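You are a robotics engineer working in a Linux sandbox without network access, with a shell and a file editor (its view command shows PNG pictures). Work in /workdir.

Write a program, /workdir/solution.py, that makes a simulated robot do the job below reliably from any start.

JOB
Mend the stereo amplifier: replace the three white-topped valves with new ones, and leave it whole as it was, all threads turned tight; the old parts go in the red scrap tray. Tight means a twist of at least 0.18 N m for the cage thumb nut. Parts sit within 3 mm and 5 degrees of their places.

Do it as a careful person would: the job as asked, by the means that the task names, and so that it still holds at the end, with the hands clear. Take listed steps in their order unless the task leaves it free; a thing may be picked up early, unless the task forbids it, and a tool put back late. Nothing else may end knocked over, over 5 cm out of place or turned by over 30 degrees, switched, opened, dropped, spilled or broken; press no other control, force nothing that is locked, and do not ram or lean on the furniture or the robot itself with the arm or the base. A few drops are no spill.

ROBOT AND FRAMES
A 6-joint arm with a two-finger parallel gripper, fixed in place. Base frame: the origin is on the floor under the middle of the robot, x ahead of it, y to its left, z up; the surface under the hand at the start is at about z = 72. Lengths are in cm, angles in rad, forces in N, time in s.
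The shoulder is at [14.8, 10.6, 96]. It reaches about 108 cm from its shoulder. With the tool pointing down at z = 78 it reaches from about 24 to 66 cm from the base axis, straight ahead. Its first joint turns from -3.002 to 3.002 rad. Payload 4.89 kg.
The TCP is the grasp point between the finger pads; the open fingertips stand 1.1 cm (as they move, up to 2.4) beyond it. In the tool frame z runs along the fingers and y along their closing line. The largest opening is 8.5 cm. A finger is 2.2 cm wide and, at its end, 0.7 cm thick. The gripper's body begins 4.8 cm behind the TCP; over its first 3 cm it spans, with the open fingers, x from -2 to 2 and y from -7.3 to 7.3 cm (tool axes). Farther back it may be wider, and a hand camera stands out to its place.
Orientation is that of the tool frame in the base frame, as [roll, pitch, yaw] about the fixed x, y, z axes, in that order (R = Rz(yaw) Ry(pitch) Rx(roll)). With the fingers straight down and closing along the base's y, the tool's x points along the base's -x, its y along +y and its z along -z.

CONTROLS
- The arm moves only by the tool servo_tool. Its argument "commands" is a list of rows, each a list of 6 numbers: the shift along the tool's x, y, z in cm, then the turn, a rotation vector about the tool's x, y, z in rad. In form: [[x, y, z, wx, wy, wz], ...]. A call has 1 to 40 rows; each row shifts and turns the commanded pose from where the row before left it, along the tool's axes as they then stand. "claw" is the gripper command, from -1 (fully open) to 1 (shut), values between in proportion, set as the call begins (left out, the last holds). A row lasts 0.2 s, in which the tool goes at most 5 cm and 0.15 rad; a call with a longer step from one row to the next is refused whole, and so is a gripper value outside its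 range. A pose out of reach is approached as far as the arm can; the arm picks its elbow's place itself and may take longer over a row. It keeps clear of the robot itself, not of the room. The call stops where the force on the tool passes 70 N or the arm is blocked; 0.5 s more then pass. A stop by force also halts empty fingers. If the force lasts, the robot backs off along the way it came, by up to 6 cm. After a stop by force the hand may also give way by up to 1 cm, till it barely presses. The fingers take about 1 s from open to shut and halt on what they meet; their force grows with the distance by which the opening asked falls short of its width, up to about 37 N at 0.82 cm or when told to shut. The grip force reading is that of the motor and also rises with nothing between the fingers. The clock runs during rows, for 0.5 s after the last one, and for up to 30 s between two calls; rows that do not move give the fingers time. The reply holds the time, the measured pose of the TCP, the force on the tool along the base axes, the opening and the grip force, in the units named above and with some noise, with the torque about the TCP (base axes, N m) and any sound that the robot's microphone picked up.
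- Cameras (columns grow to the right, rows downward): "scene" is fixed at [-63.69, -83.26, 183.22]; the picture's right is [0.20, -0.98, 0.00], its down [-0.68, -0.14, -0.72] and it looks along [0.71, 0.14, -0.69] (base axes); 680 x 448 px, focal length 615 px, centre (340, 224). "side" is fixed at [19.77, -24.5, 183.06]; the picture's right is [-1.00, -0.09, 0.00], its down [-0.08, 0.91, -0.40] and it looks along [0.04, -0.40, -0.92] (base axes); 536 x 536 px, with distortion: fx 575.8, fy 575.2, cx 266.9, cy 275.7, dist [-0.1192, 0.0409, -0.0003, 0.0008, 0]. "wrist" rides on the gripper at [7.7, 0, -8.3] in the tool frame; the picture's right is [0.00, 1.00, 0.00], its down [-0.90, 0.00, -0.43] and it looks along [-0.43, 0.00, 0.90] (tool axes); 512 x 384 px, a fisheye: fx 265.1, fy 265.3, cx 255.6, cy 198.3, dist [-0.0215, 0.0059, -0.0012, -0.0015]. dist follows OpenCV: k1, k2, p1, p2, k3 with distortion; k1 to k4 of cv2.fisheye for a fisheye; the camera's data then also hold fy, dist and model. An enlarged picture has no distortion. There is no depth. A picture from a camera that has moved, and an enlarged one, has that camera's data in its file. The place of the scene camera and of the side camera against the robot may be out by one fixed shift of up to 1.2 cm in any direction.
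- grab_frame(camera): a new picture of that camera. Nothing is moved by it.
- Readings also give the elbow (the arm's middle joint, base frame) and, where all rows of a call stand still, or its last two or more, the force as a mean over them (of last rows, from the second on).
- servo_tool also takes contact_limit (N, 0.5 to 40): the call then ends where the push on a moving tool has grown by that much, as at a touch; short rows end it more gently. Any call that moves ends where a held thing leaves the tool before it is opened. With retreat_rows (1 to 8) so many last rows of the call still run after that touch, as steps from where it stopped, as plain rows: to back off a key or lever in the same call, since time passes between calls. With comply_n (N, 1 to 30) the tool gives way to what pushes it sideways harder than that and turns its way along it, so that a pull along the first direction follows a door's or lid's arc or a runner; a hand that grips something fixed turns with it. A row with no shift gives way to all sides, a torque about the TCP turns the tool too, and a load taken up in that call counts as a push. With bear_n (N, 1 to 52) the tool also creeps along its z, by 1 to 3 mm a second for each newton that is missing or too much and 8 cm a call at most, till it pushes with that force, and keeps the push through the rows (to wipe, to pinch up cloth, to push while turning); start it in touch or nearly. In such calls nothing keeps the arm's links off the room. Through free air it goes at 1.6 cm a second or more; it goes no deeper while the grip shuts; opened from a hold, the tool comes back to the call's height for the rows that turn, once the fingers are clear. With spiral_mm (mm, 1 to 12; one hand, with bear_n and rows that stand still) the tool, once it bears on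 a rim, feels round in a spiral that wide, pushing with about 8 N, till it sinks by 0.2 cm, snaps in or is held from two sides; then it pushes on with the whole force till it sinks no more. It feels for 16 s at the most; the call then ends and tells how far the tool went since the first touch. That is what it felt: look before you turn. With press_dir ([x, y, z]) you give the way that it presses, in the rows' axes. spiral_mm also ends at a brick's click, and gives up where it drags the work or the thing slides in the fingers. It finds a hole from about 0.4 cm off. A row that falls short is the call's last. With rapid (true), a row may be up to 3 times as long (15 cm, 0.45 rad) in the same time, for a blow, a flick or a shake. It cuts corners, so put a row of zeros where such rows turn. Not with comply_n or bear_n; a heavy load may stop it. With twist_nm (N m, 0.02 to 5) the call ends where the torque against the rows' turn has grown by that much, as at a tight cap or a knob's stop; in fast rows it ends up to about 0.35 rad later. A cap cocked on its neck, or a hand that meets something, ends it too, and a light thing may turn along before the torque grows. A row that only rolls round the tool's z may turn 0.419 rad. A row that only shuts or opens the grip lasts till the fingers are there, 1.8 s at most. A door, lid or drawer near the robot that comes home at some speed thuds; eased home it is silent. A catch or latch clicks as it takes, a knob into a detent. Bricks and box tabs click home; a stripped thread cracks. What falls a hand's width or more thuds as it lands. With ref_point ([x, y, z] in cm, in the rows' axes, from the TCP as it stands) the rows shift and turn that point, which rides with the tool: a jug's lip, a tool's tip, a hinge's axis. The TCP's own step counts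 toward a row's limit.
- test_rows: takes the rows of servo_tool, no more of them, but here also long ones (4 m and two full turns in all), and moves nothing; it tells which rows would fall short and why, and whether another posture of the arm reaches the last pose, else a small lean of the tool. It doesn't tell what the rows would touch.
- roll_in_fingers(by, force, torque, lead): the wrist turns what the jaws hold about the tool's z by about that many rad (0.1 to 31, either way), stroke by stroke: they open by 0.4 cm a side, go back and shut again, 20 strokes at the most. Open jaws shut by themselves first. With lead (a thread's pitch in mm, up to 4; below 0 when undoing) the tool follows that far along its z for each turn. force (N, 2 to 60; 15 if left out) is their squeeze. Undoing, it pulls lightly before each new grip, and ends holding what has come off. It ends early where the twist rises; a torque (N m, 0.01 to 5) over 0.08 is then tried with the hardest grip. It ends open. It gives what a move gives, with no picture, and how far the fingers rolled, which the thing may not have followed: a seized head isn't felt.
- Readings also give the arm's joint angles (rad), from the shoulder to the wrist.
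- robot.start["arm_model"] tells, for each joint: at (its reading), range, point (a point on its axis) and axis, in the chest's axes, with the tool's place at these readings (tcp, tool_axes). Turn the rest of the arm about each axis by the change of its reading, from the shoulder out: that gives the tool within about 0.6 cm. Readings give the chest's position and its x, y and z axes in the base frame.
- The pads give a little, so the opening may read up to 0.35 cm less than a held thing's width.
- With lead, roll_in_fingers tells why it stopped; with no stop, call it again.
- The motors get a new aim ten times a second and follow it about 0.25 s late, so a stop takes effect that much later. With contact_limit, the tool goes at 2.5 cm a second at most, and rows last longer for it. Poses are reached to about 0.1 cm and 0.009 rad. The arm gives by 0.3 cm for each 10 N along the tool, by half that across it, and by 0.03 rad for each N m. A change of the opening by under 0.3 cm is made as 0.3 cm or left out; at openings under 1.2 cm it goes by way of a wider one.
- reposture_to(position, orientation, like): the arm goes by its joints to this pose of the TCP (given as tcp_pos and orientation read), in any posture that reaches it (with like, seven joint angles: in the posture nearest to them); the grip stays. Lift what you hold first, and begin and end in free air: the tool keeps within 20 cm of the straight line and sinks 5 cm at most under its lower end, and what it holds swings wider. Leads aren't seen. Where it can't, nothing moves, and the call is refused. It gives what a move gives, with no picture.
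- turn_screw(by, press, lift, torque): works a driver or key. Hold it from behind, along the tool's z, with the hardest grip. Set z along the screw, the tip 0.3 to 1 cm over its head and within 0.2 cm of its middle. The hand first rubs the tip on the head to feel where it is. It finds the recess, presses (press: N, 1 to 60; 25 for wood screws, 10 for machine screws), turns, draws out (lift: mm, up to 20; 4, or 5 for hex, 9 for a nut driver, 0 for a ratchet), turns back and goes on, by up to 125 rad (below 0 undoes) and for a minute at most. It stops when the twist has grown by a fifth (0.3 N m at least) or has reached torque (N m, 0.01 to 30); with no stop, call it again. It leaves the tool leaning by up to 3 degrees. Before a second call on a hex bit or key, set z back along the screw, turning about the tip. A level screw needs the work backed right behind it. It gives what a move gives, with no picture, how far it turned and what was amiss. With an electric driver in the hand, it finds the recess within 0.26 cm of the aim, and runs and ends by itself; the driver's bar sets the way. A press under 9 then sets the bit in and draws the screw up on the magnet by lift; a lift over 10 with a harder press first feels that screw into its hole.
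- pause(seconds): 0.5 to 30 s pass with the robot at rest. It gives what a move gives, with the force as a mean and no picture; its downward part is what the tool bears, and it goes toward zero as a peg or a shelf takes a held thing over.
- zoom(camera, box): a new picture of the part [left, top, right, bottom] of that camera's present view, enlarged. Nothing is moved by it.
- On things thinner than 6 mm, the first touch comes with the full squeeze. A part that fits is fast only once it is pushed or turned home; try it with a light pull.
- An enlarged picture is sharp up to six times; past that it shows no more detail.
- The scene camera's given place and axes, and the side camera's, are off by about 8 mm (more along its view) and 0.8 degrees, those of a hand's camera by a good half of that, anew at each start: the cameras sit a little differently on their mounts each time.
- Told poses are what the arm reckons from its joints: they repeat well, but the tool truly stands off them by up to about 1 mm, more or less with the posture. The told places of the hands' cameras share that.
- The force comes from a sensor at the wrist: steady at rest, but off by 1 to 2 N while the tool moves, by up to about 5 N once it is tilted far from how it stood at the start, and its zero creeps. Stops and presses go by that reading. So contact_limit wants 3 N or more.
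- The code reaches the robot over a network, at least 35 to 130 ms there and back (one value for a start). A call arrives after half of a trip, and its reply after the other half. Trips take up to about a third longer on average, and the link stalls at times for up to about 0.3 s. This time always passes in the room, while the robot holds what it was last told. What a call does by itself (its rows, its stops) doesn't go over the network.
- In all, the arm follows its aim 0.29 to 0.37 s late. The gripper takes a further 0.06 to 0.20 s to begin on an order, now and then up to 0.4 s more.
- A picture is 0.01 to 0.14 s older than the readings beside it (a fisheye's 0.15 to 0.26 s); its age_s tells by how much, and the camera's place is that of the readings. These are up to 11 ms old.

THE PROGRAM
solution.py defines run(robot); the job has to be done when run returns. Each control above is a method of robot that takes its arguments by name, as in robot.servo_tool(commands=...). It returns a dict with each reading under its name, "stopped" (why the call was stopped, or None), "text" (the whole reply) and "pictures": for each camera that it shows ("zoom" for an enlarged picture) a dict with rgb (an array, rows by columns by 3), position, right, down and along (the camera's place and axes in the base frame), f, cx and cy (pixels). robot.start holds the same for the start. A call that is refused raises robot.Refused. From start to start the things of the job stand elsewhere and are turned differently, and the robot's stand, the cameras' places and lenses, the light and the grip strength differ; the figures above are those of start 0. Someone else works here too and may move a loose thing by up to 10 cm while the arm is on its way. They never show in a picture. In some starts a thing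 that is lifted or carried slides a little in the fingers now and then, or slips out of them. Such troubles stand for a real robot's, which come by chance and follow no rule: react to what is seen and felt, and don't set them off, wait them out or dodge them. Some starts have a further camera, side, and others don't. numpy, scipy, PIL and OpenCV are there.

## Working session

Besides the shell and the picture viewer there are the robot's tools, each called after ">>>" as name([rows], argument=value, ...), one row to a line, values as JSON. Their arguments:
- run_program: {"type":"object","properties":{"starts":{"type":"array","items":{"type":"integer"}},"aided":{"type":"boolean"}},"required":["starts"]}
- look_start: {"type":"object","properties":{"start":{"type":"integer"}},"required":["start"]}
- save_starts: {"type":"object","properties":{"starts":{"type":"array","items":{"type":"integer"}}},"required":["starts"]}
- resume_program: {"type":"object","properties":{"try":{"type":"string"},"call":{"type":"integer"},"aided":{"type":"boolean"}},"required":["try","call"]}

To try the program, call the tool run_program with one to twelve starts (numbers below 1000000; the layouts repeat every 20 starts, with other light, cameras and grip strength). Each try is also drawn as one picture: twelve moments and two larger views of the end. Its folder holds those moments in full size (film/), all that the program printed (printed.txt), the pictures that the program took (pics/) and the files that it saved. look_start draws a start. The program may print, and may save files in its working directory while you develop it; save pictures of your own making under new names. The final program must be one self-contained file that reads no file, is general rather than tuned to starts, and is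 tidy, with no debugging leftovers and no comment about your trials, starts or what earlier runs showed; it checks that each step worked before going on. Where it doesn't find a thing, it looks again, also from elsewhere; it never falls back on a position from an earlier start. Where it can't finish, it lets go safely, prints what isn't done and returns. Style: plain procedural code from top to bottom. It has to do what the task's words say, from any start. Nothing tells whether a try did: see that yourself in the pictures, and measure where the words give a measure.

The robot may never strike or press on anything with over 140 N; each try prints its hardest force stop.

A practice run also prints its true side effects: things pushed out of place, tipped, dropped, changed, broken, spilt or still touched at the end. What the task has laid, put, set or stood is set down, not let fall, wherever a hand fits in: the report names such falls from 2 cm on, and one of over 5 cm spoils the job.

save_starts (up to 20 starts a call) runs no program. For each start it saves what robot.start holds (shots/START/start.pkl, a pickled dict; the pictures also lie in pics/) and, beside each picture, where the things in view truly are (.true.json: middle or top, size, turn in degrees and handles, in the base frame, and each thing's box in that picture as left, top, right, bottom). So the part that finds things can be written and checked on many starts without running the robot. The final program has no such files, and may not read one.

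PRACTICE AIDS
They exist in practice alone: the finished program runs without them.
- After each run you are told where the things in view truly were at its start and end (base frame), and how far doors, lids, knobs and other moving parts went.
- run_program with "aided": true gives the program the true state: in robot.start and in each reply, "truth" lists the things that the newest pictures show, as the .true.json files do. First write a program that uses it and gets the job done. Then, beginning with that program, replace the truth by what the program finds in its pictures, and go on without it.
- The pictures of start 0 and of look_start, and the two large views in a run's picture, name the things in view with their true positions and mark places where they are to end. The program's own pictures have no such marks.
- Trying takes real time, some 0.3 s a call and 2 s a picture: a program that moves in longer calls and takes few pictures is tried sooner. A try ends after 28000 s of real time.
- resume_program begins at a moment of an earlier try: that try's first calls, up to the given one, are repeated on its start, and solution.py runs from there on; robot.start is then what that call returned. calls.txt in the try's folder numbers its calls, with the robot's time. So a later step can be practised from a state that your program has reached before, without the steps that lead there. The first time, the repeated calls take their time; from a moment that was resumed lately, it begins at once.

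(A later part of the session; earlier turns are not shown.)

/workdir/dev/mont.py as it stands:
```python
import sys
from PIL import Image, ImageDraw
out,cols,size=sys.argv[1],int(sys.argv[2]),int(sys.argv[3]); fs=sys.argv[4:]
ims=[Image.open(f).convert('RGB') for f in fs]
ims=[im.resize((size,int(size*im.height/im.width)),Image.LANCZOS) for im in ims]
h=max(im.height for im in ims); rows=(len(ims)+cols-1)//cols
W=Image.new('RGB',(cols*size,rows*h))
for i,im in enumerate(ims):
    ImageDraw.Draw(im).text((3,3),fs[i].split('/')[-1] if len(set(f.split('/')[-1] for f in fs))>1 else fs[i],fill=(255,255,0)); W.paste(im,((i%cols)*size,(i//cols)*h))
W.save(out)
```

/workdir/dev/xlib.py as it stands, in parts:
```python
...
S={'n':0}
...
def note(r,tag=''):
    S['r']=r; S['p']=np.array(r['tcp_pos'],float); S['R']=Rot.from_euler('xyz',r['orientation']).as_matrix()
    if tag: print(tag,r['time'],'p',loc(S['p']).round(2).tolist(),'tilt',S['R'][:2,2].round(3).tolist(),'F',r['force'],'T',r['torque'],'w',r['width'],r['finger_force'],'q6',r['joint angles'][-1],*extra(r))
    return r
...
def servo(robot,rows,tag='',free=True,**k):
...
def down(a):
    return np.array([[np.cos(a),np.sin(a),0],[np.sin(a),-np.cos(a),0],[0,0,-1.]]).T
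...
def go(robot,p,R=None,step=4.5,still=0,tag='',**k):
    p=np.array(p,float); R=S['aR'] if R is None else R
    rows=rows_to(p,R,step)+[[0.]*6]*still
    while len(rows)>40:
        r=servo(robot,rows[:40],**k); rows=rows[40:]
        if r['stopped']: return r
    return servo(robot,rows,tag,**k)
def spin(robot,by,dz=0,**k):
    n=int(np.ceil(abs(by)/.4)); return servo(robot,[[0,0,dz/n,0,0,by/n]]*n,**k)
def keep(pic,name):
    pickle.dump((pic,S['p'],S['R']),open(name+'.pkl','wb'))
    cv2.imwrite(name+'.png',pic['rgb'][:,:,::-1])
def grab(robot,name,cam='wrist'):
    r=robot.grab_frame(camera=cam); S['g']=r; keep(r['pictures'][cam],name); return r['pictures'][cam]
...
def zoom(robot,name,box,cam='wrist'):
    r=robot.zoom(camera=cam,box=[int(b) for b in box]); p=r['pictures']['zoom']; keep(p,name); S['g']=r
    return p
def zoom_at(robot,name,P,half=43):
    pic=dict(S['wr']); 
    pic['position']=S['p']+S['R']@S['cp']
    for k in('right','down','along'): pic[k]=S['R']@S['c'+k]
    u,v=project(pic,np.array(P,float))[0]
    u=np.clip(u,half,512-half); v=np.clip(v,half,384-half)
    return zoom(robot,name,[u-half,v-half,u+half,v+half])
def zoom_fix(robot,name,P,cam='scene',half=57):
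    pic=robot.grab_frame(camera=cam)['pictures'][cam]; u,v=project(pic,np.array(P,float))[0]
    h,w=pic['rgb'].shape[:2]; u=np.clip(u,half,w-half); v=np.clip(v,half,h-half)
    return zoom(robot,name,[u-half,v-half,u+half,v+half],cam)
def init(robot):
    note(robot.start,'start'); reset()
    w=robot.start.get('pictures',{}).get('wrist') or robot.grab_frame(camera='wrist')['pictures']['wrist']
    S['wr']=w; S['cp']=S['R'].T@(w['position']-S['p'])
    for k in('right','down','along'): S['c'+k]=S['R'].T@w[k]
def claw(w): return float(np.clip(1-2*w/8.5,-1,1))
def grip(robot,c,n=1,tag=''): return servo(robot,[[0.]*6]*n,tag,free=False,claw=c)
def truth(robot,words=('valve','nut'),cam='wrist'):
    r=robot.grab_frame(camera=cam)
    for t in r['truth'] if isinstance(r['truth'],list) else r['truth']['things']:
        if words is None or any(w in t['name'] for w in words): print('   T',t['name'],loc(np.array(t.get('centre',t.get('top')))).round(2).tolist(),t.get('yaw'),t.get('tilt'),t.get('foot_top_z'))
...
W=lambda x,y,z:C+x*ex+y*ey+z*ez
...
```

```bash
cd /workdir; cat > dev/e6.py <<'E'
FR=down(a-np.pi/2); LF=down(a+np.pi)
def unscrew(robot,x):
    go(robot,W(x,0,100),FR,claw=claw(4.2))
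    q=S['r']['joint angles'][-1]
    spin(robot,2.85-q)
    go(robot,W(x,0,92.4),still=1)
    for i in range(18):
        grip(robot,1)
        spin(robot,-5.7,-.09,free=False)
        f0=S['r']['force'][2]
        if i>=3:
            r=servo(robot,[[0,0,-.25,0,0,0],[0]*6,[0]*6],'pull',free=False)
            if r['force'][2]-f0>-2.5 : break
            servo(robot,[[0,0,.25,0,0,0]],free=False)
        grip(robot,claw(3.8))
        spin(robot,5.7,S['ap'][2]-(92.4+.09*(i+1)))
    servo(robot,[[0,0,-.5,0,0,0]]*8,contact_limit=6)
    spin(robot,q-S['r']['joint angles'][-1])
def put(robot,p,z,w=4.2):
    go(robot,W(*p,S['ap'][2])); go(robot,W(*p,z+1))
    go(robot,W(*p,z-1),step=.1,contact_limit=4,tag='put'); grip(robot,claw(w)); go(robot,W(*p,102))
def pull(robot,x):
    go(robot,W(x,0,103),LF,claw=claw(5)); go(robot,W(x,0,91)); go(robot,W(x,0,87.5),step=.5,contact_limit=5)
    grip(robot,1,2,'grip'); go(robot,W(x,0,90),step=.2,tag='pull'); go(robot,W(x,0,103))
def lay(robot,x,tilt,name):
    t=np.radians(tilt)
    R=Rot.from_rotvec(ex*t).as_matrix()@down(a+np.pi/2)
    go(robot,W(x,8,103)); go(robot,W(x,8,97),down(a+np.pi/2))
    tcp=W(x,15.5 if tilt else 11.5,75.2+.8*np.sin(t))-7.4*R[:,2]
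    go(robot,tcp+[0,0,8],R,tag='tilt'); zoom_fix(robot,name+'a',tcp+[0,0,5],'side',45)
    go(robot,tcp+[0,0,1]); go(robot,tcp-[0,0,1],step=.1,contact_limit=4,tag='lay'); zoom_fix(robot,name+'b',tcp,half=70); truth(robot,('white',))
    grab(robot,name+'w')
    grip(robot,claw(4.5),3,'open'); go(robot,S['ap']-3*R[:,2]+[0,0,2]); go(robot,S['ap']+[0,0,12]); go(robot,W(x,8,103),down(a+np.pi/2)); truth(robot,('white',)); zoom_fix(robot,name+'c',tcp,half=70)
    go(robot,W(x,8,103),LF)
def new(robot,xh,x,name,dx=0):
    go(robot,W(xh,11.5,103),LF,claw=claw(5)); go(robot,W(xh,11.5,86)); go(robot,W(xh,11.5,82.7),step=.5,contact_limit=5)
    grip(robot,1,2,'grip'); go(robot,W(xh,11.5,85),step=.2,tag='take'); go(robot,W(xh,11.5,103))
    go(robot,W(x,0,103)); zoom_at(robot,name+'a',S['p']-[0,0,4],70); go(robot,W(x+dx,0,90),still=1,tag='over'); truth(robot,('mirror',)); zoom_at(robot,name+'b',S['p']-[0,0,4],70)
    go(robot,W(x+dx,0,86),step=.1,contact_limit=4,tag='touch')
    for i in range(12):
        r=servo(robot,[[0,0,.1,0,0,0]]*2+[[0]*6]*2,'push',free=False)
        if r['force'][2]>40: break
    truth(robot,('mirror',))
    grip(robot,claw(5)); go(robot,W(x,0,103))
def screw(robot,p,x):
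    go(robot,W(*p,100),FR,claw=claw(4.5)); go(robot,W(*p,77.3)); grip(robot,1,1,'grip'); go(robot,W(*p,100)); go(robot,W(x,0,100))
    q=S['r']['joint angles'][-1]; spin(robot,-2.85-q)
    go(robot,W(x,0,94.5),still=1); truth(robot,('nut',))
    go(robot,W(x,0,92),step=.1,contact_limit=4,tag='touch'); truth(robot,('nut',))
    for i in range(12):
        servo(robot,[[0,0,.1,0,0,0]],free=False)
        r=spin(robot,5.7,.09,free=False,tag='turn',twist_nm=.12); truth(robot,('nut',))
        if r['stopped']: break
        grip(robot,claw(3.8)); spin(robot,-5.7,-.1); grip(robot,1)
    for i in range(3):
        servo(robot,[[0,0,0,0,0,.04]]*20+[[0]*6]*2,'tight',free=False,twist_nm=.12); note(robot.pause(seconds=.5),'  p'); truth(robot,('nut',))
        if abs(S['r']['torque'][2])>.25: break
    grip(robot,claw(4.5),tag='open'); go(robot,W(x,0,100)); spin(robot,q-S['r']['joint angles'][-1])
def run(robot):
    init(robot)
    for x,p in ((-10.8,(20,-8)),(10.8,(26,-8))):
        unscrew(robot,x); go(robot,W(x,0,100),FR); put(robot,p,77.3)
    go(robot,W(0,0,100),LF); go(robot,W(0,0,93.2)); grip(robot,1)
    go(robot,W(0,0,107),step=.5,contact_limit=8,tag='lift'); put(robot,(-28.5,-5),88)
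    for x,xt,tilt,n in ((-6.9,35,55,'f0'),(-2.3,30,60,'f1'),(6.9,25,0,'f2')):
        pull(robot,x); lay(robot,xt,tilt,n)
    for xh,x,n,dx in ((-23.5,6.9,'g0',0),(-29,-2.3,'g1',.15),(-34.5,-6.9,'g2',.25)):
        new(robot,xh,x,n,dx)
    go(robot,W(-28.5,-5,103),LF); go(robot,W(-28.5,-5,88)); grip(robot,1); go(robot,W(-28.5,-5,107),step=2); go(robot,W(0,0,107),step=2)
    go(robot,W(0,0,96),step=.5,contact_limit=5,tag='cage'); grab(robot,'h0'); truth(robot,('cage',))
    go(robot,W(0,0,92),step=.15,contact_limit=5,tag='cage'); truth(robot,('cage',)); grip(robot,claw(4)); go(robot,W(0,0,100))
    screw(robot,(20,-8),-10.8)
    screw(robot,(26,-8),10.8)
E
cat dev/xlib.py dev/e6.py > solution.py
```

```text
(no output)
```

>>> run_program(starts=[0], aided=true)

```text
start 0: the program ran to its end; ended at 682 s after 393 calls; force stops 0; side effects: none; picture: runs/007_start0/film.png
truly, at the start (base frame, cm): valve cage middle [22.6, -60.8, 86.4], turned -135.0 degrees; mirror-topped valve middle [55.2, -44.5, 79.6], turned -135.0 degrees; mirror-topped valve middle [51.3, -48.4, 79.6], turned -135.0 degrees; mirror-topped valve middle [21.0, -62.4, 84.4], turned -135.0 degrees; mirror-topped valve middle [47.4, -52.3, 79.6], turned -135.0 degrees; cage thumb nut middle [30.3, -53.2, 90.6], turned -135.0 degrees; cage thumb nut middle [15.0, -68.4, 90.6], turned -135.0 degrees; white-topped valve middle [27.5, -55.9, 84.4], turned -135.0 degrees; white-topped valve middle [24.3, -59.2, 84.4], turned -135.0 degrees; white-topped valve middle [17.8, -65.7, 84.4], turned -135.0 degrees; scrap top [9.6, -90.2, 75.2], turned -135.0 degrees; blue lead plug middle [68.4, -33.4, 72.7], turned 137.0 degrees; teal band t-shirt middle [69.3, -8.4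, 75.1], its own corners (two of the hem, then the upper outer ends) [[64.6, -13.2, 72.2], [68.4, -8.8, 72.1], [78.6, -12.9, 72.1], [60.2, -6.9, 72.1]], the middle of its top edge [77.1, -1.9, 72.2], 21% lying open; blue lead plug middle [73.3, -38.4, 72.7], turned -46.0 degrees; blue jack lead middle [81.7, -25.2, 72.4]
truly, at the end (base frame, cm): valve cage middle [22.6, -60.9, 86.4], turned -135.0 degrees; mirror-topped valve middle [16.7, -49.8, 76.3], turned -4.0 degrees; mirror-topped valve middle [24.2, -59.3, 84.4], turned -135.0 degrees; mirror-topped valve middle [21.0, -62.5, 84.4], turned -135.0 degrees; mirror-topped valve middle [17.8, -65.7, 84.3], turned -135.0 degrees; cage thumb nut middle [30.3, -53.2, 90.6], turned 11.0 degrees; cage thumb nut middle [15.0, -68.5, 90.6], turned -11.0 degrees; white-topped valve middle [5.9, -94.2, 76.8], turned 44.0 degrees; white-topped valve middle [9.5, -90.7, 76.8], turned 44.0 degrees; white-topped valve middle [13.3, -86.7, 79.4], turned 135.0 degrees; scrap top [9.6, -90.2, 75.2], turned -135.0 degrees; stereo amplifier middle [25.1, -63.3, 83.1], turned -135.0 degrees; beige repair board middle [24.8, -62.9, 74.0], turned -135.0 degrees; red scrap tray middle [9.6, -90.2, 76.5], turned -135.0 degrees; leaflet middle [48.1, -82.7, 85.3], turned -137.0 degrees
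truly, parts that move: badge press plunger slides from 0 (shut) to 31 (open) mm: -0 at the start, -0 to -0 on the way, -0 at the end; badge die slide slides from 0 (shut) to 100 (open) mm: 0 at the start, 0 to 0 on the way, 0 at the end
0.04, 92.71] tilt [-0.0, 0.002] F [-0.8, -0.7, 1.8] T [0.1, -0.12, 0.04] w 2.76 36.7 q6 2.852
   T cage thumb nut [-10.8, 0.04, 90.6] 11.0 0 [89.9, 91.3]
   T cage thumb nut [10.83, 0.04, 90.8] 124.0 0 [90.1, 91.5]
turn 649.3 p [10.76, -0.04, 92.68] tilt [0.001, 0.002] F [-0.3, -0.1, 3.8] T [0.1, -0.06, 0.04] w 2.76 36.9 q6 2.85
   T cage thumb nut [-10.8, 0.04, 90.6] 11.0 0 [89.9, 91.3]
   T cage thumb nut [10.83, 0.04, 90.7] 157.0 0 [90.0, 91.4]
turn 660.3 p [10.78, -0.05, 92.52] tilt [0.002, 0.0] F [0.3, -0.1, 2.1] T [0.05, 0.02, 0.04] w 2.8 37.0 q6 2.852
   T cage thumb nut [-10.8, 0.04, 90.6] 11.0 0 [89.9, 91.3]
   T cage thumb nut [10.83, 0.04, 90.7] -170.0 0 [90.0, 91.4]
turn 670.2 p [10.8, -0.01, 92.37] tilt [-0.003, -0.0] F [-0.3, -0.2, -0.6] T [-0.11, -0.06, 0.02] w 2.69 36.7 q6 0.794 stopped in row 12: the torque grew by the amount asked; the 
   T cage thumb nut [-10.8, 0.04, 90.6] 11.0 0 [89.9, 91.3]
   T cage thumb nut [10.83, 0.04, 90.6] -3.0 0 [89.9, 91.3]
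tight 672.2 p [10.8, -0.01, 92.37] tilt [-0.003, -0.0] F [0.1, 1.3, -1.3] T [-0.13, 0.02, -0.1] w 2.69 36.5 q6 0.894 stopped in row 4: the torque grew by the amount asked; the c
  p 673.3 p [10.8, -0.01, 92.36] tilt [-0.003, -0.0] F [0.0, -0.2, -1.4] T [-0.13, 0.03, -0.02] w 2.69 36.8 q6 0.892 mean force: [0.02, 0.46, -1.1]
   T cage thumb nut [-10.8, 0.04, 90.6] 11.0 0 [89.9, 91.3]
   T cage thumb nut [10.83, 0.04, 90.6] -10.0 0 [89.9, 91.3]
tight 674.3 p [10.8, -0.01, 92.36] tilt [-0.003, -0.003] F [-0.8, 0.3, -0.9] T [-0.05, -0.12, -0.13] w 2.69 36.6 q6 0.906 stopped in row 3: the torque grew by the amount asked; the c
  p 675.4 p [10.8, -0.01, 92.36] tilt [-0.004, -0.002] F [-0.9, -1.5, -1.0] T [0.13, -0.04, -0.05] w 2.69 36.6 q6 0.904 mean force: [-0.85, -0.2, -0.62]
   T cage thumb nut [-10.8, 0.04, 90.6] 11.0 0 [89.9, 91.3]
   T cage thumb nut [10.83, 0.04, 90.6] -10.0 0 [89.9, 91.3]
tight 676.4 p [10.8, -0.01, 92.36] tilt [-0.003, -0.001] F [-0.3, -0.2, -0.8] T [-0.15, -0.01, -0.12] w 2.69 36.4 q6 0.923 stopped in row 2: the torque grew by the amount asked; the c
  p 677.5 p [10.8, -0.01, 92.35] tilt [-0.003, -0.001] F [-0.6, 0.3, -0.8] T [0.06, -0.06, -0.1] w 2.69 37.1 q6 0.918 mean force: [-0.46, 0.28, -0.47]
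   T cage thumb nut [-10.8, 0.04, 90.6] 11.0 0 [89.9, 91.3]
   T cage thumb nut [10.83, 0.04, 90.6] -11.0 0 [89.9, 91.3]
open 678.8 p [10.8, -0.01, 92.36] tilt [-0.003, -0.001] F [-0.2, 0.2, -0.9] T [-0.01, -0.03, -0.01] w 4.48 0.1 q6 0.916 mean force: [-0.38, 0.21, -0.75]
```

```bash
cd /workdir; d=$(ls -d runs/* | tail -1); echo $d; cat $d/printed.txt | grep -v "^pull.*w 2.[78]" | sed 's/mean force: \[[^]]*\]//; s/tilt \[[^]]*\]//; s/the force on the tool changed.*//' | cut -c1-150 | awk '/^ +T/{if(seen[$0]++)next}1';  cd $d; python3 ../../dev/mont.py ../../v/a.png 4 400 f[01]?.png g[02]?.png
```

```text
runs/007_start0
start 0.0 p [-49.79, 0.88, 109.79]  F [0.1, -0.2, 0.0] T [0.03, 0.01, 0.0] w 8.5 0.1 q6 -0.695
put 96.5 p [20.03, -8.05, 77.52]  F [-0.7, -0.1, -1.1] T [-0.01, -0.09, 0.0] w 2.8 36.5 q6 -1.025 stopped in row 12: 
put 195.6 p [26.01, -8.04, 77.52]  F [-0.2, -0.4, -1.1] T [0.07, -0.02, 0.0] w 2.76 36.9 q6 -1.066 stopped in row 13: 
lift 210.5 p [-0.02, 0.01, 106.87]  F [-0.5, 0.2, -2.7] T [-0.01, -0.06, 0.0] w 1.4 36.3 q6 0.838
put 217.4 p [-28.5, -4.94, 88.01]  F [-0.3, -0.1, -2.8] T [0.03, -0.04, 0.0] w 1.4 36.7 q6 1.243 stopped in row 13: 
grip 228.5 p [-6.92, 0.04, 87.46]  F [-1.9, 0.5, -0.1] T [0.17, 0.0, 0.01] w 3.11 36.4 q6 0.927 
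pull 231.8 p [-6.91, 0.06, 89.9]  F [-0.1, 0.0, -1.0] T [-0.01, 0.0, -0.01] w 3.08 37.0 q6 0.927 heard: pop
tilt 240.0 p [34.93, 9.4, 88.14]  F [-0.6, -1.1, 0.4] T [0.15, 0.0, 0.24] w 3.08 36.8 q6 2.232
lay 244.5 p [35.03, 9.38, 80.21]  F [-0.5, -1.5, 0.6] T [0.1, -0.08, 0.26] w 3.08 36.7 q6 2.229 stopped in row 13: 
   T white-topped valve [35.09, 11.99, 78.5] 136.0 55 [74.8, 82.2]
   T white-topped valve [-2.32, 0.04, 84.4] -135.0 0 [80.1, 88.6]
   T white-topped valve [6.87, 0.04, 84.4] -135.0 0 [80.1, 88.6]
open 246.4 p [35.04, 9.38, 80.22]  F [0.3, -1.2, 0.4] T [0.12, 0.03, 0.17] w 4.55 0.0 q6 2.227 
   T white-topped valve [35.44, 11.78, 76.8] 44.0 90 [74.8, 78.7]
grip 259.7 p [-2.31, 0.01, 87.47]  F [-1.2, 0.9, 0.5] T [0.1, 0.03, -0.01] w 3.11 37.4 q6 0.869 
pull 263.0 p [-2.3, 0.11, 89.94]  F [-0.2, -0.4, -0.5] T [0.06, -0.04, -0.02] w 3.11 37.1 q6 0.869 heard: pop
tilt 272.0 p [29.99, 9.19, 87.61]  F [-0.4, -1.6, -0.8] T [0.08, -0.09, 0.28] w 3.08 36.6 q6 2.325
lay 276.2 p [30.02, 9.19, 79.76]  F [-0.4, -1.8, 0.8] T [0.04, -0.13, 0.28] w 3.08 36.6 q6 2.325 stopped in row 12: 
   T white-topped valve [30.0, 11.99, 78.3] 136.0 61 [74.8, 81.7]
open 278.0 p [30.07, 9.26, 79.71]  F [-0.5, -1.8, 0.0] T [0.12, -0.06, 0.31] w 4.55 0.1 q6 2.327 
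   T white-topped valve [30.49, 11.78, 76.8] 44.0 90 [74.8, 78.7]
grip 291.8 p [6.92, 0.06, 87.5]  F [-1.8, 1.6, 0.1] T [0.13, 0.05, -0.02] w 3.11 37.4 q6 0.764 
pull 295.0 p [6.94, 0.04, 89.91]  F [-0.6, -0.5, -1.0] T [0.07, -0.08, -0.02] w 3.08 36.9 q6 0.763 heard: pop
tilt 302.1 p [25.01, 11.59, 90.6]  F [-0.3, -0.4, -0.7] T [0.05, -0.05, -0.02] w 3.08 36.8 q6 2.29
lay 306.6 p [24.93, 11.57, 82.57]  F [-0.1, -0.8, -0.1] T [0.07, 0.0, -0.01] w 3.08 36.5 q6 2.292 stopped in row 14: 
   T white-topped valve [24.9, 11.71, 79.5] 135.0 1 [75.2, 83.7]
open 308.6 p [24.94, 11.56, 82.57]  F [-0.3, -0.3, -0.6] T [0.05, -0.03, -0.01] w 4.55 0.0 q6 2.292 
   T white-topped valve [24.9, 11.71, 79.4] 135.0 0 [75.2, 83.7]
grip 324.9 p [-23.51, 11.56, 82.78]  F [-0.7, -0.2, -0.4] T [0.04, -0.09, 0.0] w 3.11 37.0 q6 1.255 
take 328.0 p [-23.51, 11.6, 85.08]  F [-0.6, -0.4, -1.0] T [0.05, -0.09, -0.01] w 3.11 37.2 q6 1.255
over 333.2 p [6.83, -0.03, 89.94]  F [0.3, -0.3, -0.9] T [0.06, 0.04, 0.0] w 3.11 37.0 q6 0.761
   T mirror-topped valve [-34.56, 11.5, 79.6] -135.0 0 [75.3, 83.8]
   T mirror-topped valve [-29.05, 11.5, 79.6] -135.0 0 [75.3, 83.8]
   T mirror-topped valve [2.28, -0.03, 84.4] -135.0 0 [80.1, 88.6]
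   T mirror-topped valve [6.87, 0.04, 86.7] -135.0 1 [82.4, 91.0]
touch 338.1 p [6.84, 0.01, 88.23]  F [-0.9, -0.7, 0.2] T [0.07, -0.12, 0.0] w 3.11 36.8 q6 0.761 stopped in row 21: 
push 339.6 p [6.84, 0.01, 88.21]  F [-1.0, 0.4, 3.6] T [0.06, -0.13, 0.0] w 3.11 36.7 q6 0.761 
push 341.0 p [6.88, 0.04, 88.15]  F [-0.5, 0.7, 5.6] T [0.16, -0.05, -0.01] w 3.11 37.0 q6 0.761 
push 342.5 p [6.87, 0.02, 88.09]  F [-0.8, 1.5, 9.3] T [0.21, -0.11, -0.01] w 3.11 36.9 q6 0.761 
push 343.9 p [6.87, 0.02, 88.06]  F [-0.8, 1.9, 11.4] T [0.27, -0.11, 0.0] w 3.11 36.7 q6 0.761 
push 345.4 p [6.89, 0.01, 87.95]  F [-0.3, 2.6, 14.2] T [0.29, -0.02, 0.0] w 3.11 36.8 q6 0.761 
push 346.8 p [6.87, 0.03, 87.9]  F [-0.6, 3.5, 17.2] T [0.31, -0.07, -0.01] w 3.08 36.5 q6 0.761 
push 348.3 p [6.89, 0.02, 87.56]  F [-1.4, 3.4, 14.2] T [0.24, -0.12, 0.0] w 3.08 36.7 q6 0.761  heard: snap
push 349.8 p [6.87, 0.01, 87.56]  F [-2.9, 3.8, 18.4] T [0.2, -0.04, 0.01] w 3.08 37.3 q6 0.763 
push 351.2 p [6.89, 0.0, 87.55]  F [-1.3, 4.9, 22.9] T [0.25, -0.11, 0.0] w 3.08 36.9 q6 0.761 
push 352.7 p [6.87, -0.01, 87.54]  F [-3.2, 5.5, 26.8] T [0.24, -0.07, -0.02] w 3.08 37.0 q6 0.763 
push 354.1 p [6.87, -0.02, 87.53]  F [-3.2, 7.0, 31.1] T [0.22, -0.05, -0.02] w 3.08 36.7 q6 0.763 
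push 355.6 p [6.87, -0.02, 87.53]  F [-3.0, 7.5, 35.3] T [0.27, -0.04, -0.03] w 3.08 36.8 q6 0.763 
   T mirror-topped valve [-34.56, 11.5, 79.5] -135.0 0 [75.3, 83.8]
   T mirror-topped valve [-29.05, 11.5, 79.5] -135.0 0 [75.3, 83.8]
   T mirror-topped valve [6.87, 0.04, 84.3] -135.0 0 [80.1, 88.6]
grip 367.0 p [-29.03, 11.59, 82.76]  F [-1.4, 0.4, -0.8] T [0.06, -0.07, -0.01] w 3.11 37.0 q6 1.335 
take 370.1 p [-29.03, 11.55, 85.02]  F [-0.7, -0.7, -1.7] T [0.12, -0.1, -0.01] w 3.11 36.6 q6 1.335
over 377.0 p [-2.19, -0.03, 90.0]  F [-0.4, -0.9, -1.5] T [0.14, -0.04, -0.01] w 3.11 37.0 q6 0.866
   T mirror-topped valve [-2.11, -0.03, 86.8] -135.0 1 [82.5, 91.1]
   T mirror-topped valve [6.87, 0.04, 84.4] -135.0 0 [80.1, 88.6]
STOP 382.1 p [-2.17, -0.02, 88.21]  F [-0.1, -0.1, -0.1] T [0.12, -0.03, 0.0] w 3.08 36.8 q6 0.866 stopped in row 22: 
push 383.5 p [-2.17, -0.02, 88.18]  F [-0.3, 0.5, 3.2] T [0.13, -0.03, -0.02] w 3.08 36.7 q6 0.866 
push 385.0 p [-2.18, -0.04, 88.12]  F [-0.8, 1.3, 6.3] T [0.17, -0.09, 0.0] w 3.08 36.7 q6 0.866 
push 386.5 p [-2.17, -0.04, 88.09]  F [-0.7, 2.0, 9.9] T [0.22, -0.07, -0.01] w 3.08 36.6 q6 0.866 
push 387.9 p [-2.16, -0.04, 88.05]  F [-0.8, 2.7, 12.8] T [0.25, -0.06, -0.01] w 3.08 37.0 q6 0.866 
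push 389.4 p [-2.15, -0.03, 87.93]  F [-0.2, 3.2, 14.8] T [0.31, 0.04, 0.01] w 3.08 36.3 q6 0.866 
push 390.9 p [-2.16, -0.04, 87.86]  F [-0.6, 4.0, 18.1] T [0.35, -0.01, 0.01] w 3.08 37.0 q6 0.866 
push 392.3 p [-2.16, -0.01, 87.55]  F [-0.6, 4.1, 16.5] T [0.27, -0.07, 0.01] w 3.08 36.8 q6 0.866  heard: snap
push 393.8 p [-2.16, 0.0, 87.55]  F [-0.7, 4.7, 19.4] T [0.28, -0.01, -0.03] w 3.08 37.2 q6 0.866 
push 395.2 p [-2.16, 0.0, 87.55]  F [-0.4, 5.8, 23.7] T [0.32, 0.05, -0.02] w 3.08 36.7 q6 0.867 
push 396.7 p [-2.18, 0.0, 87.55]  F [-0.5, 7.1, 28.1] T [0.3, 0.06, -0.01] w 3.08 36.4 q6 0.867 
push 398.1 p [-2.18, 0.01, 87.54]  F [-0.4, 7.9, 32.8] T [0.32, 0.09, -0.02] w 3.08 36.7 q6 0.867 
push 399.6 p [-2.21, -0.01, 87.34]  F [-0.1, 7.6, 34.0] T [0.38, 0.16, 0.0] w 3.08 36.9 q6 0.867 
   T mirror-topped valve [-2.18, 0.04, 84.4] -135.0 1 [80.1, 88.7]
grip 412.5 p [-34.51, 11.58, 82.76]  F [-0.7, -0.6, 0.3] T [0.1, -0.07, 0.0] w 3.11 36.6 q6 1.421 
take 415.6 p [-34.52, 11.57, 85.0]  F [-0.3, -0.2, -1.8] T [0.04, -0.04, -0.02] w 3.11 36.8 q6 1.421
over 420.8 p [-6.7, -0.04, 89.99]  F [-0.3, -0.5, -0.9] T [0.08, -0.03, -0.01] w 3.11 37.3 q6 0.925
   T mirror-topped valve [-6.63, -0.03, 86.8] -135.0 1 [82.5, 91.1]
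touch 425.8 p [-6.68, 0.01, 88.23]  F [-1.0, -0.4, -0.1] T [0.08, -0.13, 0.0] w 3.11 36.8 q6 0.925 stopped in row 21: 
push 427.3 p [-6.67, 0.02, 88.23]  F [-0.6, 0.1, 4.4] T [0.16, -0.06, 0.0] w 3.11 36.4 q6 0.925 
push 428.7 p [-6.66, 0.03, 88.22]  F [-0.4, 1.0, 8.4] T [0.14, 0.0, -0.01] w 3.11 36.4 q6 0.925 
push 430.2 p [-6.68, 0.0, 88.22]  F [-0.2, 0.2, 12.0] T [0.11, -0.01, -0.01] w 3.11 36.8 q6 0.925 
push 431.6 p [-6.66, 0.03, 88.22]  F [-0.7, 2.4, 17.1] T [0.27, 0.01, 0.0] w 3.11 36.9 q6 0.925 
push 433.1 p [-6.68, 0.0, 88.22]  F [-0.5, 2.1, 21.4] T [0.23, 0.02, -0.01] w 3.08 37.3 q6 0.925 
push 434.6 p [-6.64, 0.04, 88.22]  F [-0.5, 4.4, 26.4] T [0.27, 0.1, -0.02] w 3.08 37.3 q6 0.927 
push 436.0 p [-6.68, 0.02, 88.21]  F [-1.7, 4.7, 30.3] T [0.18, 0.19, -0.02] w 3.08 36.1 q6 0.929 
push 437.5 p [-6.63, 0.02, 88.16]  F [-1.8, 4.9, 32.7] T [0.2, 0.22, -0.01] w 3.08 37.0 q6 0.929 
push 438.9 p [-6.68, 0.0, 88.04]  F [-1.7, 5.8, 35.4] T [0.3, 0.18, -0.01] w 3.08 37.1 q6 0.929 
push 440.4 p [-6.62, 0.01, 87.76]  F [-2.5, 6.2, 34.5] T [0.36, 0.04, 0.0] w 3.08 36.6 q6 0.927 
push 441.9 p [-6.63, -0.01, 87.67]  F [-2.3, 6.3, 35.1] T [0.31, 0.14, -0.01] w 3.08 36.7 q6 0.927 
push 443.3 p [-6.68, -0.01, 87.43]  F [-2.3, 6.5, 34.8] T [0.28, 0.18, -0.02] w 3.08 37.3 q6 0.929 
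   T mirror-topped valve [-6.7, 0.04, 85.0] -135.0 1 [80.8, 89.3]
cage 463.2 p [0.04, -0.02, 95.94]  F [0.0, -0.8, -2.6] T [0.11, 0.03, 0.0] w 1.4 37.1 q6 0.84
   T valve cage [0.01, -0.03, 89.2] -135.0 0 [82.8, 95.6]
   T cage thumb nut [20.1, -7.95, 75.5] -138.0 0 [74.8, 76.2]
   T cage thumb nut [26.04, -7.95, 75.5] -124.0 0 [74.8, 76.2]
cage 468.3 p [0.03, -0.04, 93.13]  F [-0.7, -0.6, -2.8] T [0.1, -0.08, 0.0] w 1.4 36.4 q6 0.84 stopped in row 22: 
   T valve cage [0.01, -0.03, 86.4] -135.0 0 [80.0, 92.8]
grip 477.3 p [19.94, -8.03, 77.33]  F [-0.5, -0.6, -0.1] T [0.06, -0.05, 0.0] w 2.8 37.3 q6 -1.025 
   T cage thumb nut [-10.8, 0.18, 92.6] -9.0 1 [91.9, 93.3]
touch 487.1 p [-10.76, 0.1, 93.96]  F [-0.3, -0.6, -0.7] T [0.07, -0.02, 0.0] w 2.8 36.6 q6 -2.848 stopped in row 9: 
   T cage thumb nut [-10.8, 0.18, 92.1] -9.0 0 [91.4, 92.8]
turn 491.6 p [-10.79, 0.01, 93.65]  F [-0.4, 2.7, -1.2] T [0.13, 0.05, 0.0] w 2.8 37.1 q6 2.854
   T cage thumb nut [-10.8, 0.04, 91.8] 25.0 1 [91.1, 92.5]
turn 502.8 p [-10.77, 0.08, 93.75]  F [-1.7, 0.5, 3.7] T [0.09, 0.01, 0.02] w 2.8 36.3 q6 2.847
   T cage thumb nut [-10.8, 0.04, 91.1] 54.0 0 [90.4, 91.8]
turn 514.2 p [-10.77, 0.08, 93.63]  F [-2.3, 2.8, 1.8] T [0.18, -0.06, 0.01] w 2.8 36.9 q6 2.85
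   T cage thumb nut [-10.8, 0.04, 91.0] 88.0 0 [90.3, 91.7]
turn 526.0 p [-10.78, 0.08, 93.51]  F [-1.3, -0.4, 1.6] T [0.13, -0.04, 0.02] w 2.8 36.3 q6 2.85
   T cage thumb nut [-10.8, 0.04, 90.9] 122.0 0 [90.2, 91.6]
turn 537.1 p [-10.79, 0.0, 93.44]  F [-1.4, 3.2, 2.2] T [0.17, 0.03, 0.03] w 2.73 36.8 q6 2.847
   T cage thumb nut [-10.8, 0.04, 90.8] 161.0 0 [90.1, 91.5]
turn 548.8 p [-10.77, 0.06, 93.37]  F [-2.2, 2.9, 4.4] T [0.12, 0.05, 0.02] w 2.73 36.6 q6 2.847
   T cage thumb nut [-10.8, 0.04, 90.7] -165.0 0 [90.0, 91.4]
turn 560.0 p [-10.8, 0.07, 93.21]  F [-1.6, 2.5, 2.2] T [0.27, 0.02, 0.02] w 2.73 36.6 q6 2.85
   T cage thumb nut [-10.8, 0.04, 90.7] -134.0 0 [90.0, 91.4]
turn 571.3 p [-10.88, -0.01, 93.19]  F [-0.6, -1.0, -1.3] T [0.08, -0.06, -0.24] w 2.69 36.6 q6 0.778 stopped in row 11: the torque grew by the amount
   T cage thumb nut [-10.8, 0.04, 90.6] 12.0 0 [89.9, 91.3]
tight 572.3 p [-10.88, -0.01, 93.19]  F [0.6, -0.5, -1.1] T [0.06, 0.1, -0.23] w 2.69 36.8 q6 0.791 stopped in row 2: the torque grew by the amount as
  p 573.3 p [-10.88, -0.01, 93.19]  F [0.5, -1.2, -1.1] T [-0.01, 0.02, -0.08] w 2.69 36.5 q6 0.785 
   T cage thumb nut [-10.8, 0.04, 90.6] 11.0 0 [89.9, 91.3]
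tight 574.3 p [-10.88, -0.01, 93.19]  F [-0.2, -0.8, -1.1] T [0.1, -0.03, -0.26] w 2.69 36.8 q6 0.796 stopped in row 2: the torque grew by the amount 
  p 575.4 p [-10.88, -0.01, 93.19]  F [-0.3, -1.2, -1.2] T [-0.02, -0.06, -0.1] w 2.69 36.7 q6 0.791 
tight 576.4 p [-10.88, -0.01, 93.19]  F [-0.5, 0.1, -0.4] T [0.11, -0.04, -0.24] w 2.69 36.6 q6 0.803 stopped in row 2: the torque grew by the amount 
  p 577.4 p [-10.88, -0.01, 93.19]  F [-0.1, -1.5, -1.2] T [0.17, 0.03, -0.08] w 2.69 36.5 q6 0.799 
open 578.8 p [-10.88, -0.01, 93.19]  F [-0.5, -0.3, -1.4] T [0.05, -0.06, -0.02] w 4.51 0.0 q6 0.789 
grip 587.2 p [25.97, -8.04, 77.38]  F [-0.2, 0.3, -1.8] T [-0.01, 0.0, 0.01] w 2.76 37.4 q6 -1.066 
   T cage thumb nut [10.9, -0.03, 92.6] -9.0 1 [91.9, 93.4]
touch 598.3 p [10.79, -0.0, 93.13]  F [-0.5, -0.4, -0.8] T [0.06, -0.12, 0.0] w 2.73 36.6 q6 -2.848 stopped in row 16: 
   T cage thumb nut [10.83, 0.04, 91.2] -9.0 0 [90.5, 91.9]
turn 603.3 p [10.8, -0.01, 93.02]  F [3.1, 0.2, 1.8] T [0.21, -0.13, 0.03] w 2.73 36.6 q6 2.852
   T cage thumb nut [10.83, 0.04, 91.1] 26.0 0 [90.4, 91.8]
turn 614.8 p [10.83, 0.01, 92.97]  F [2.7, 0.4, 4.3] T [0.17, -0.15, 0.03] w 2.73 36.8 q6 2.847
   T cage thumb nut [10.83, 0.04, 91.0] 59.0 0 [90.3, 91.7]
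turn 626.1 p [10.81, 0.02, 92.82]  F [2.5, 0.9, 2.0] T [-0.03, -0.03, 0.02] w 2.73 37.1 q6 2.852
   T cage thumb nut [10.83, 0.04, 90.9] 91.0 0 [90.2, 91.6]
turn 638.1 p [10.78, -0.04, 92.71]  F [-0.8, -0.7, 1.8] T [0.1, -0.12, 0.04] w 2.76 36.7 q6 2.852
   T cage thumb nut [10.83, 0.04, 90.8] 124.0 0 [90.1, 91.5]
turn 649.3 p [10.76, -0.04, 92.68]  F [-0.3, -0.1, 3.8] T [0.1, -0.06, 0.04] w 2.76 36.9 q6 2.85
   T cage thumb nut [10.83, 0.04, 90.7] 157.0 0 [90.0, 91.4]
turn 660.3 p [10.78, -0.05, 92.52]  F [0.3, -0.1, 2.1] T [0.05, 0.02, 0.04] w 2.8 37.0 q6 2.852
   T cage thumb nut [10.83, 0.04, 90.7] -170.0 0 [90.0, 91.4]
turn 670.2 p [10.8, -0.01, 92.37]  F [-0.3, -0.2, -0.6] T [-0.11, -0.06, 0.02] w 2.69 36.7 q6 0.794 stopped in row 12: the torque grew by the amount a
   T cage thumb nut [10.83, 0.04, 90.6] -3.0 0 [89.9, 91.3]
tight 672.2 p [10.8, -0.01, 92.37]  F [0.1, 1.3, -1.3] T [-0.13, 0.02, -0.1] w 2.69 36.5 q6 0.894 stopped in row 4: the torque grew by the amount aske
  p 673.3 p [10.8, -0.01, 92.36]  F [0.0, -0.2, -1.4] T [-0.13, 0.03, -0.02] w 2.69 36.8 q6 0.892 
   T cage thumb nut [10.83, 0.04, 90.6] -10.0 0 [89.9, 91.3]
tight 674.3 p [10.8, -0.01, 92.36]  F [-0.8, 0.3, -0.9] T [-0.05, -0.12, -0.13] w 2.69 36.6 q6 0.906 stopped in row 3: the torque grew by the amount a
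  p 675.4 p [10.8, -0.01, 92.36]  F [-0.9, -1.5, -1.0] T [0.13, -0.04, -0.05] w 2.69 36.6 q6 0.904 
tight 676.4 p [10.8, -0.01, 92.36]  F [-0.3, -0.2, -0.8] T [-0.15, -0.01, -0.12] w 2.69 36.4 q6 0.923 stopped in row 2: the torque grew by the amount 
  p 677.5 p [10.8, -0.01, 92.35]  F [-0.6, 0.3, -0.8] T [0.06, -0.06, -0.1] w 2.69 37.1 q6 0.918 
   T cage thumb nut [10.83, 0.04, 90.6] -11.0 0 [89.9, 91.3]
open 678.8 p [10.8, -0.01, 92.36]  F [-0.2, 0.2, -0.9] T [-0.01, -0.03, -0.01] w 4.48 0.1 q6 0.916 
```

View /workdir/v/a.png

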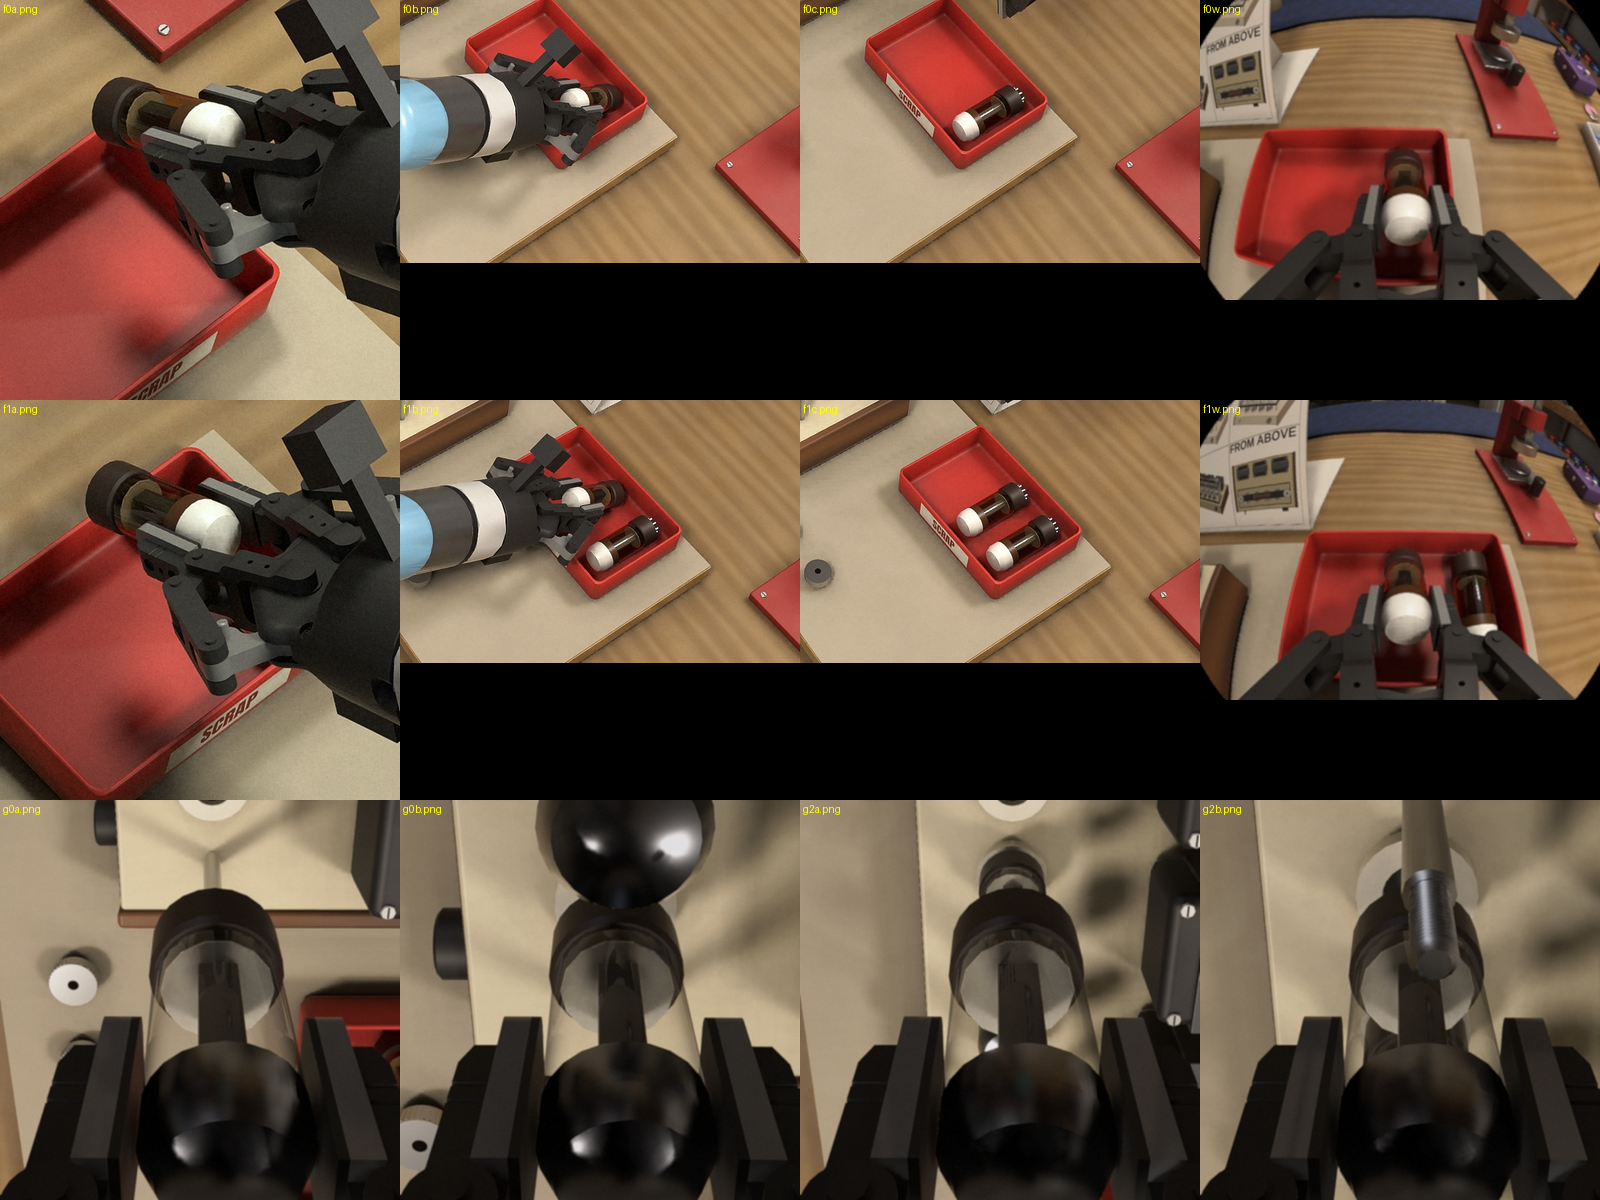

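```bash
cd /workdir
cat > dev/e7.py <<'E'
def tv(robot,tag):
    r=robot.grab_frame(camera='wrist'); keep(r['pictures']['wrist'],tag)
    T=r['truth'] if isinstance(r['truth'],list) else r['truth']['things']
    for t in T:
        d=S['R'].T@(np.array(t.get('centre',[0,0,0]))-S['p'])
        if 'mirror' in t['name'] and np.linalg.norm(d-[0,0,3.2])<3: print('  held',tag,d.round(2),t['tilt'],t['yaw'],S['r']['width'])
    return T
def cam_over(robot,P,z,ang):
    R=down(a+ang); p=np.array([P[0],P[1],z])-7.7*R[:,0]
    d=Rot.from_matrix(S['aR'].T@R).as_rotvec()[2]; q=S['r']['joint angles'][-1]
    if abs(q+d)>2.9: spin(robot,d-np.sign(d)*2*np.pi)
    go(robot,p,R,still=1)
def run(robot):
    global C,a,ex,ey
    T=robot.start['truth']; T=T if isinstance(T,list) else T['things']
    cage=[t for t in T if t['name']=='valve cage'][0]
    a=np.radians(cage['yaw']); C=np.array([*(np.round(np.array(cage['centre'][:2])/.70711)*.70711),0])
    ex=np.array([np.cos(a),np.sin(a),0]); ey=np.array([-np.sin(a),np.cos(a),0])
    init(robot); json.dump({'C':C.tolist(),'a':a},open('frame.json','w'))
    FR=down(a-np.pi/2); LF=down(a+np.pi)
    go(robot,W(0,2,115),FR,still=1); tv(robot,'survey'); zoom(robot,'surveyz',[150,40,362,252])
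    n=0
    for x,z,ang,off in ((-10.8,99,-np.pi/2,7.7),(-10.8,97,-np.pi/2+2,0),(-10.8,97,-np.pi/2-1.7,0),(0,104,-np.pi/2,3),(10.8,97,-np.pi/2-1.7,0),(10.8,97,-np.pi/2+2,0),(10.8,99,-np.pi/2,7.7)):
        R=down(a+ang); d=Rot.from_matrix(S['aR'].T@R).as_rotvec()[2]
        if abs(S['r']['joint angles'][-1]+d)>2.9: spin(robot,d-np.sign(d)*2*np.pi)
        go(robot,W(x,0,z)-off*R[:,0],R,still=1,tag='cal')
        for xx in ((x,) if x else (-10.8,10.8)):
            zoom_at(robot,'cal%d'%n,W(xx,0,91.3),50); n+=1
    go(robot,W(30,5,105),FR,still=1); tv(robot,'tray')
    go(robot,W(-29,5,105),FR,still=1,claw=claw(5)); tv(robot,'holder')
    cam_over(robot,W(-29,11.5,0),92,np.pi); zoom_at(robot,'nadir',W(-29,11.5,82),50)
    go(robot,W(-29,11.5,92)); go(robot,W(-29,11.5,86)); go(robot,W(-29,11.5,82.7),step=.5,contact_limit=5,still=1)
    zoom(robot,'v0',[186,140,326,280])
    grip(robot,1,2,'grip'); go(robot,W(-29,11.5,86),step=.5,still=1); tv(robot,'h0'); zoom(robot,'v1',[186,140,326,280])
    for i,P in enumerate((W(-29,-3,86),W(-22,-3,103),W(0,-8,103),W(-29,-3,100),W(-29,11.5,86))):
        go(robot,P,still=1); tv(robot,'h%d'%(i+1))
        if i in(0,3): zoom(robot,'v%d'%(i+2),[186,140,326,280])
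    go(robot,W(-29,11.5,82),step=.1,contact_limit=4,tag='back'); grip(robot,claw(5)); go(robot,W(-29,11.5,100))
E
cat dev/xlib.py dev/e7.py > solution.py
```

```text
(no output)
```

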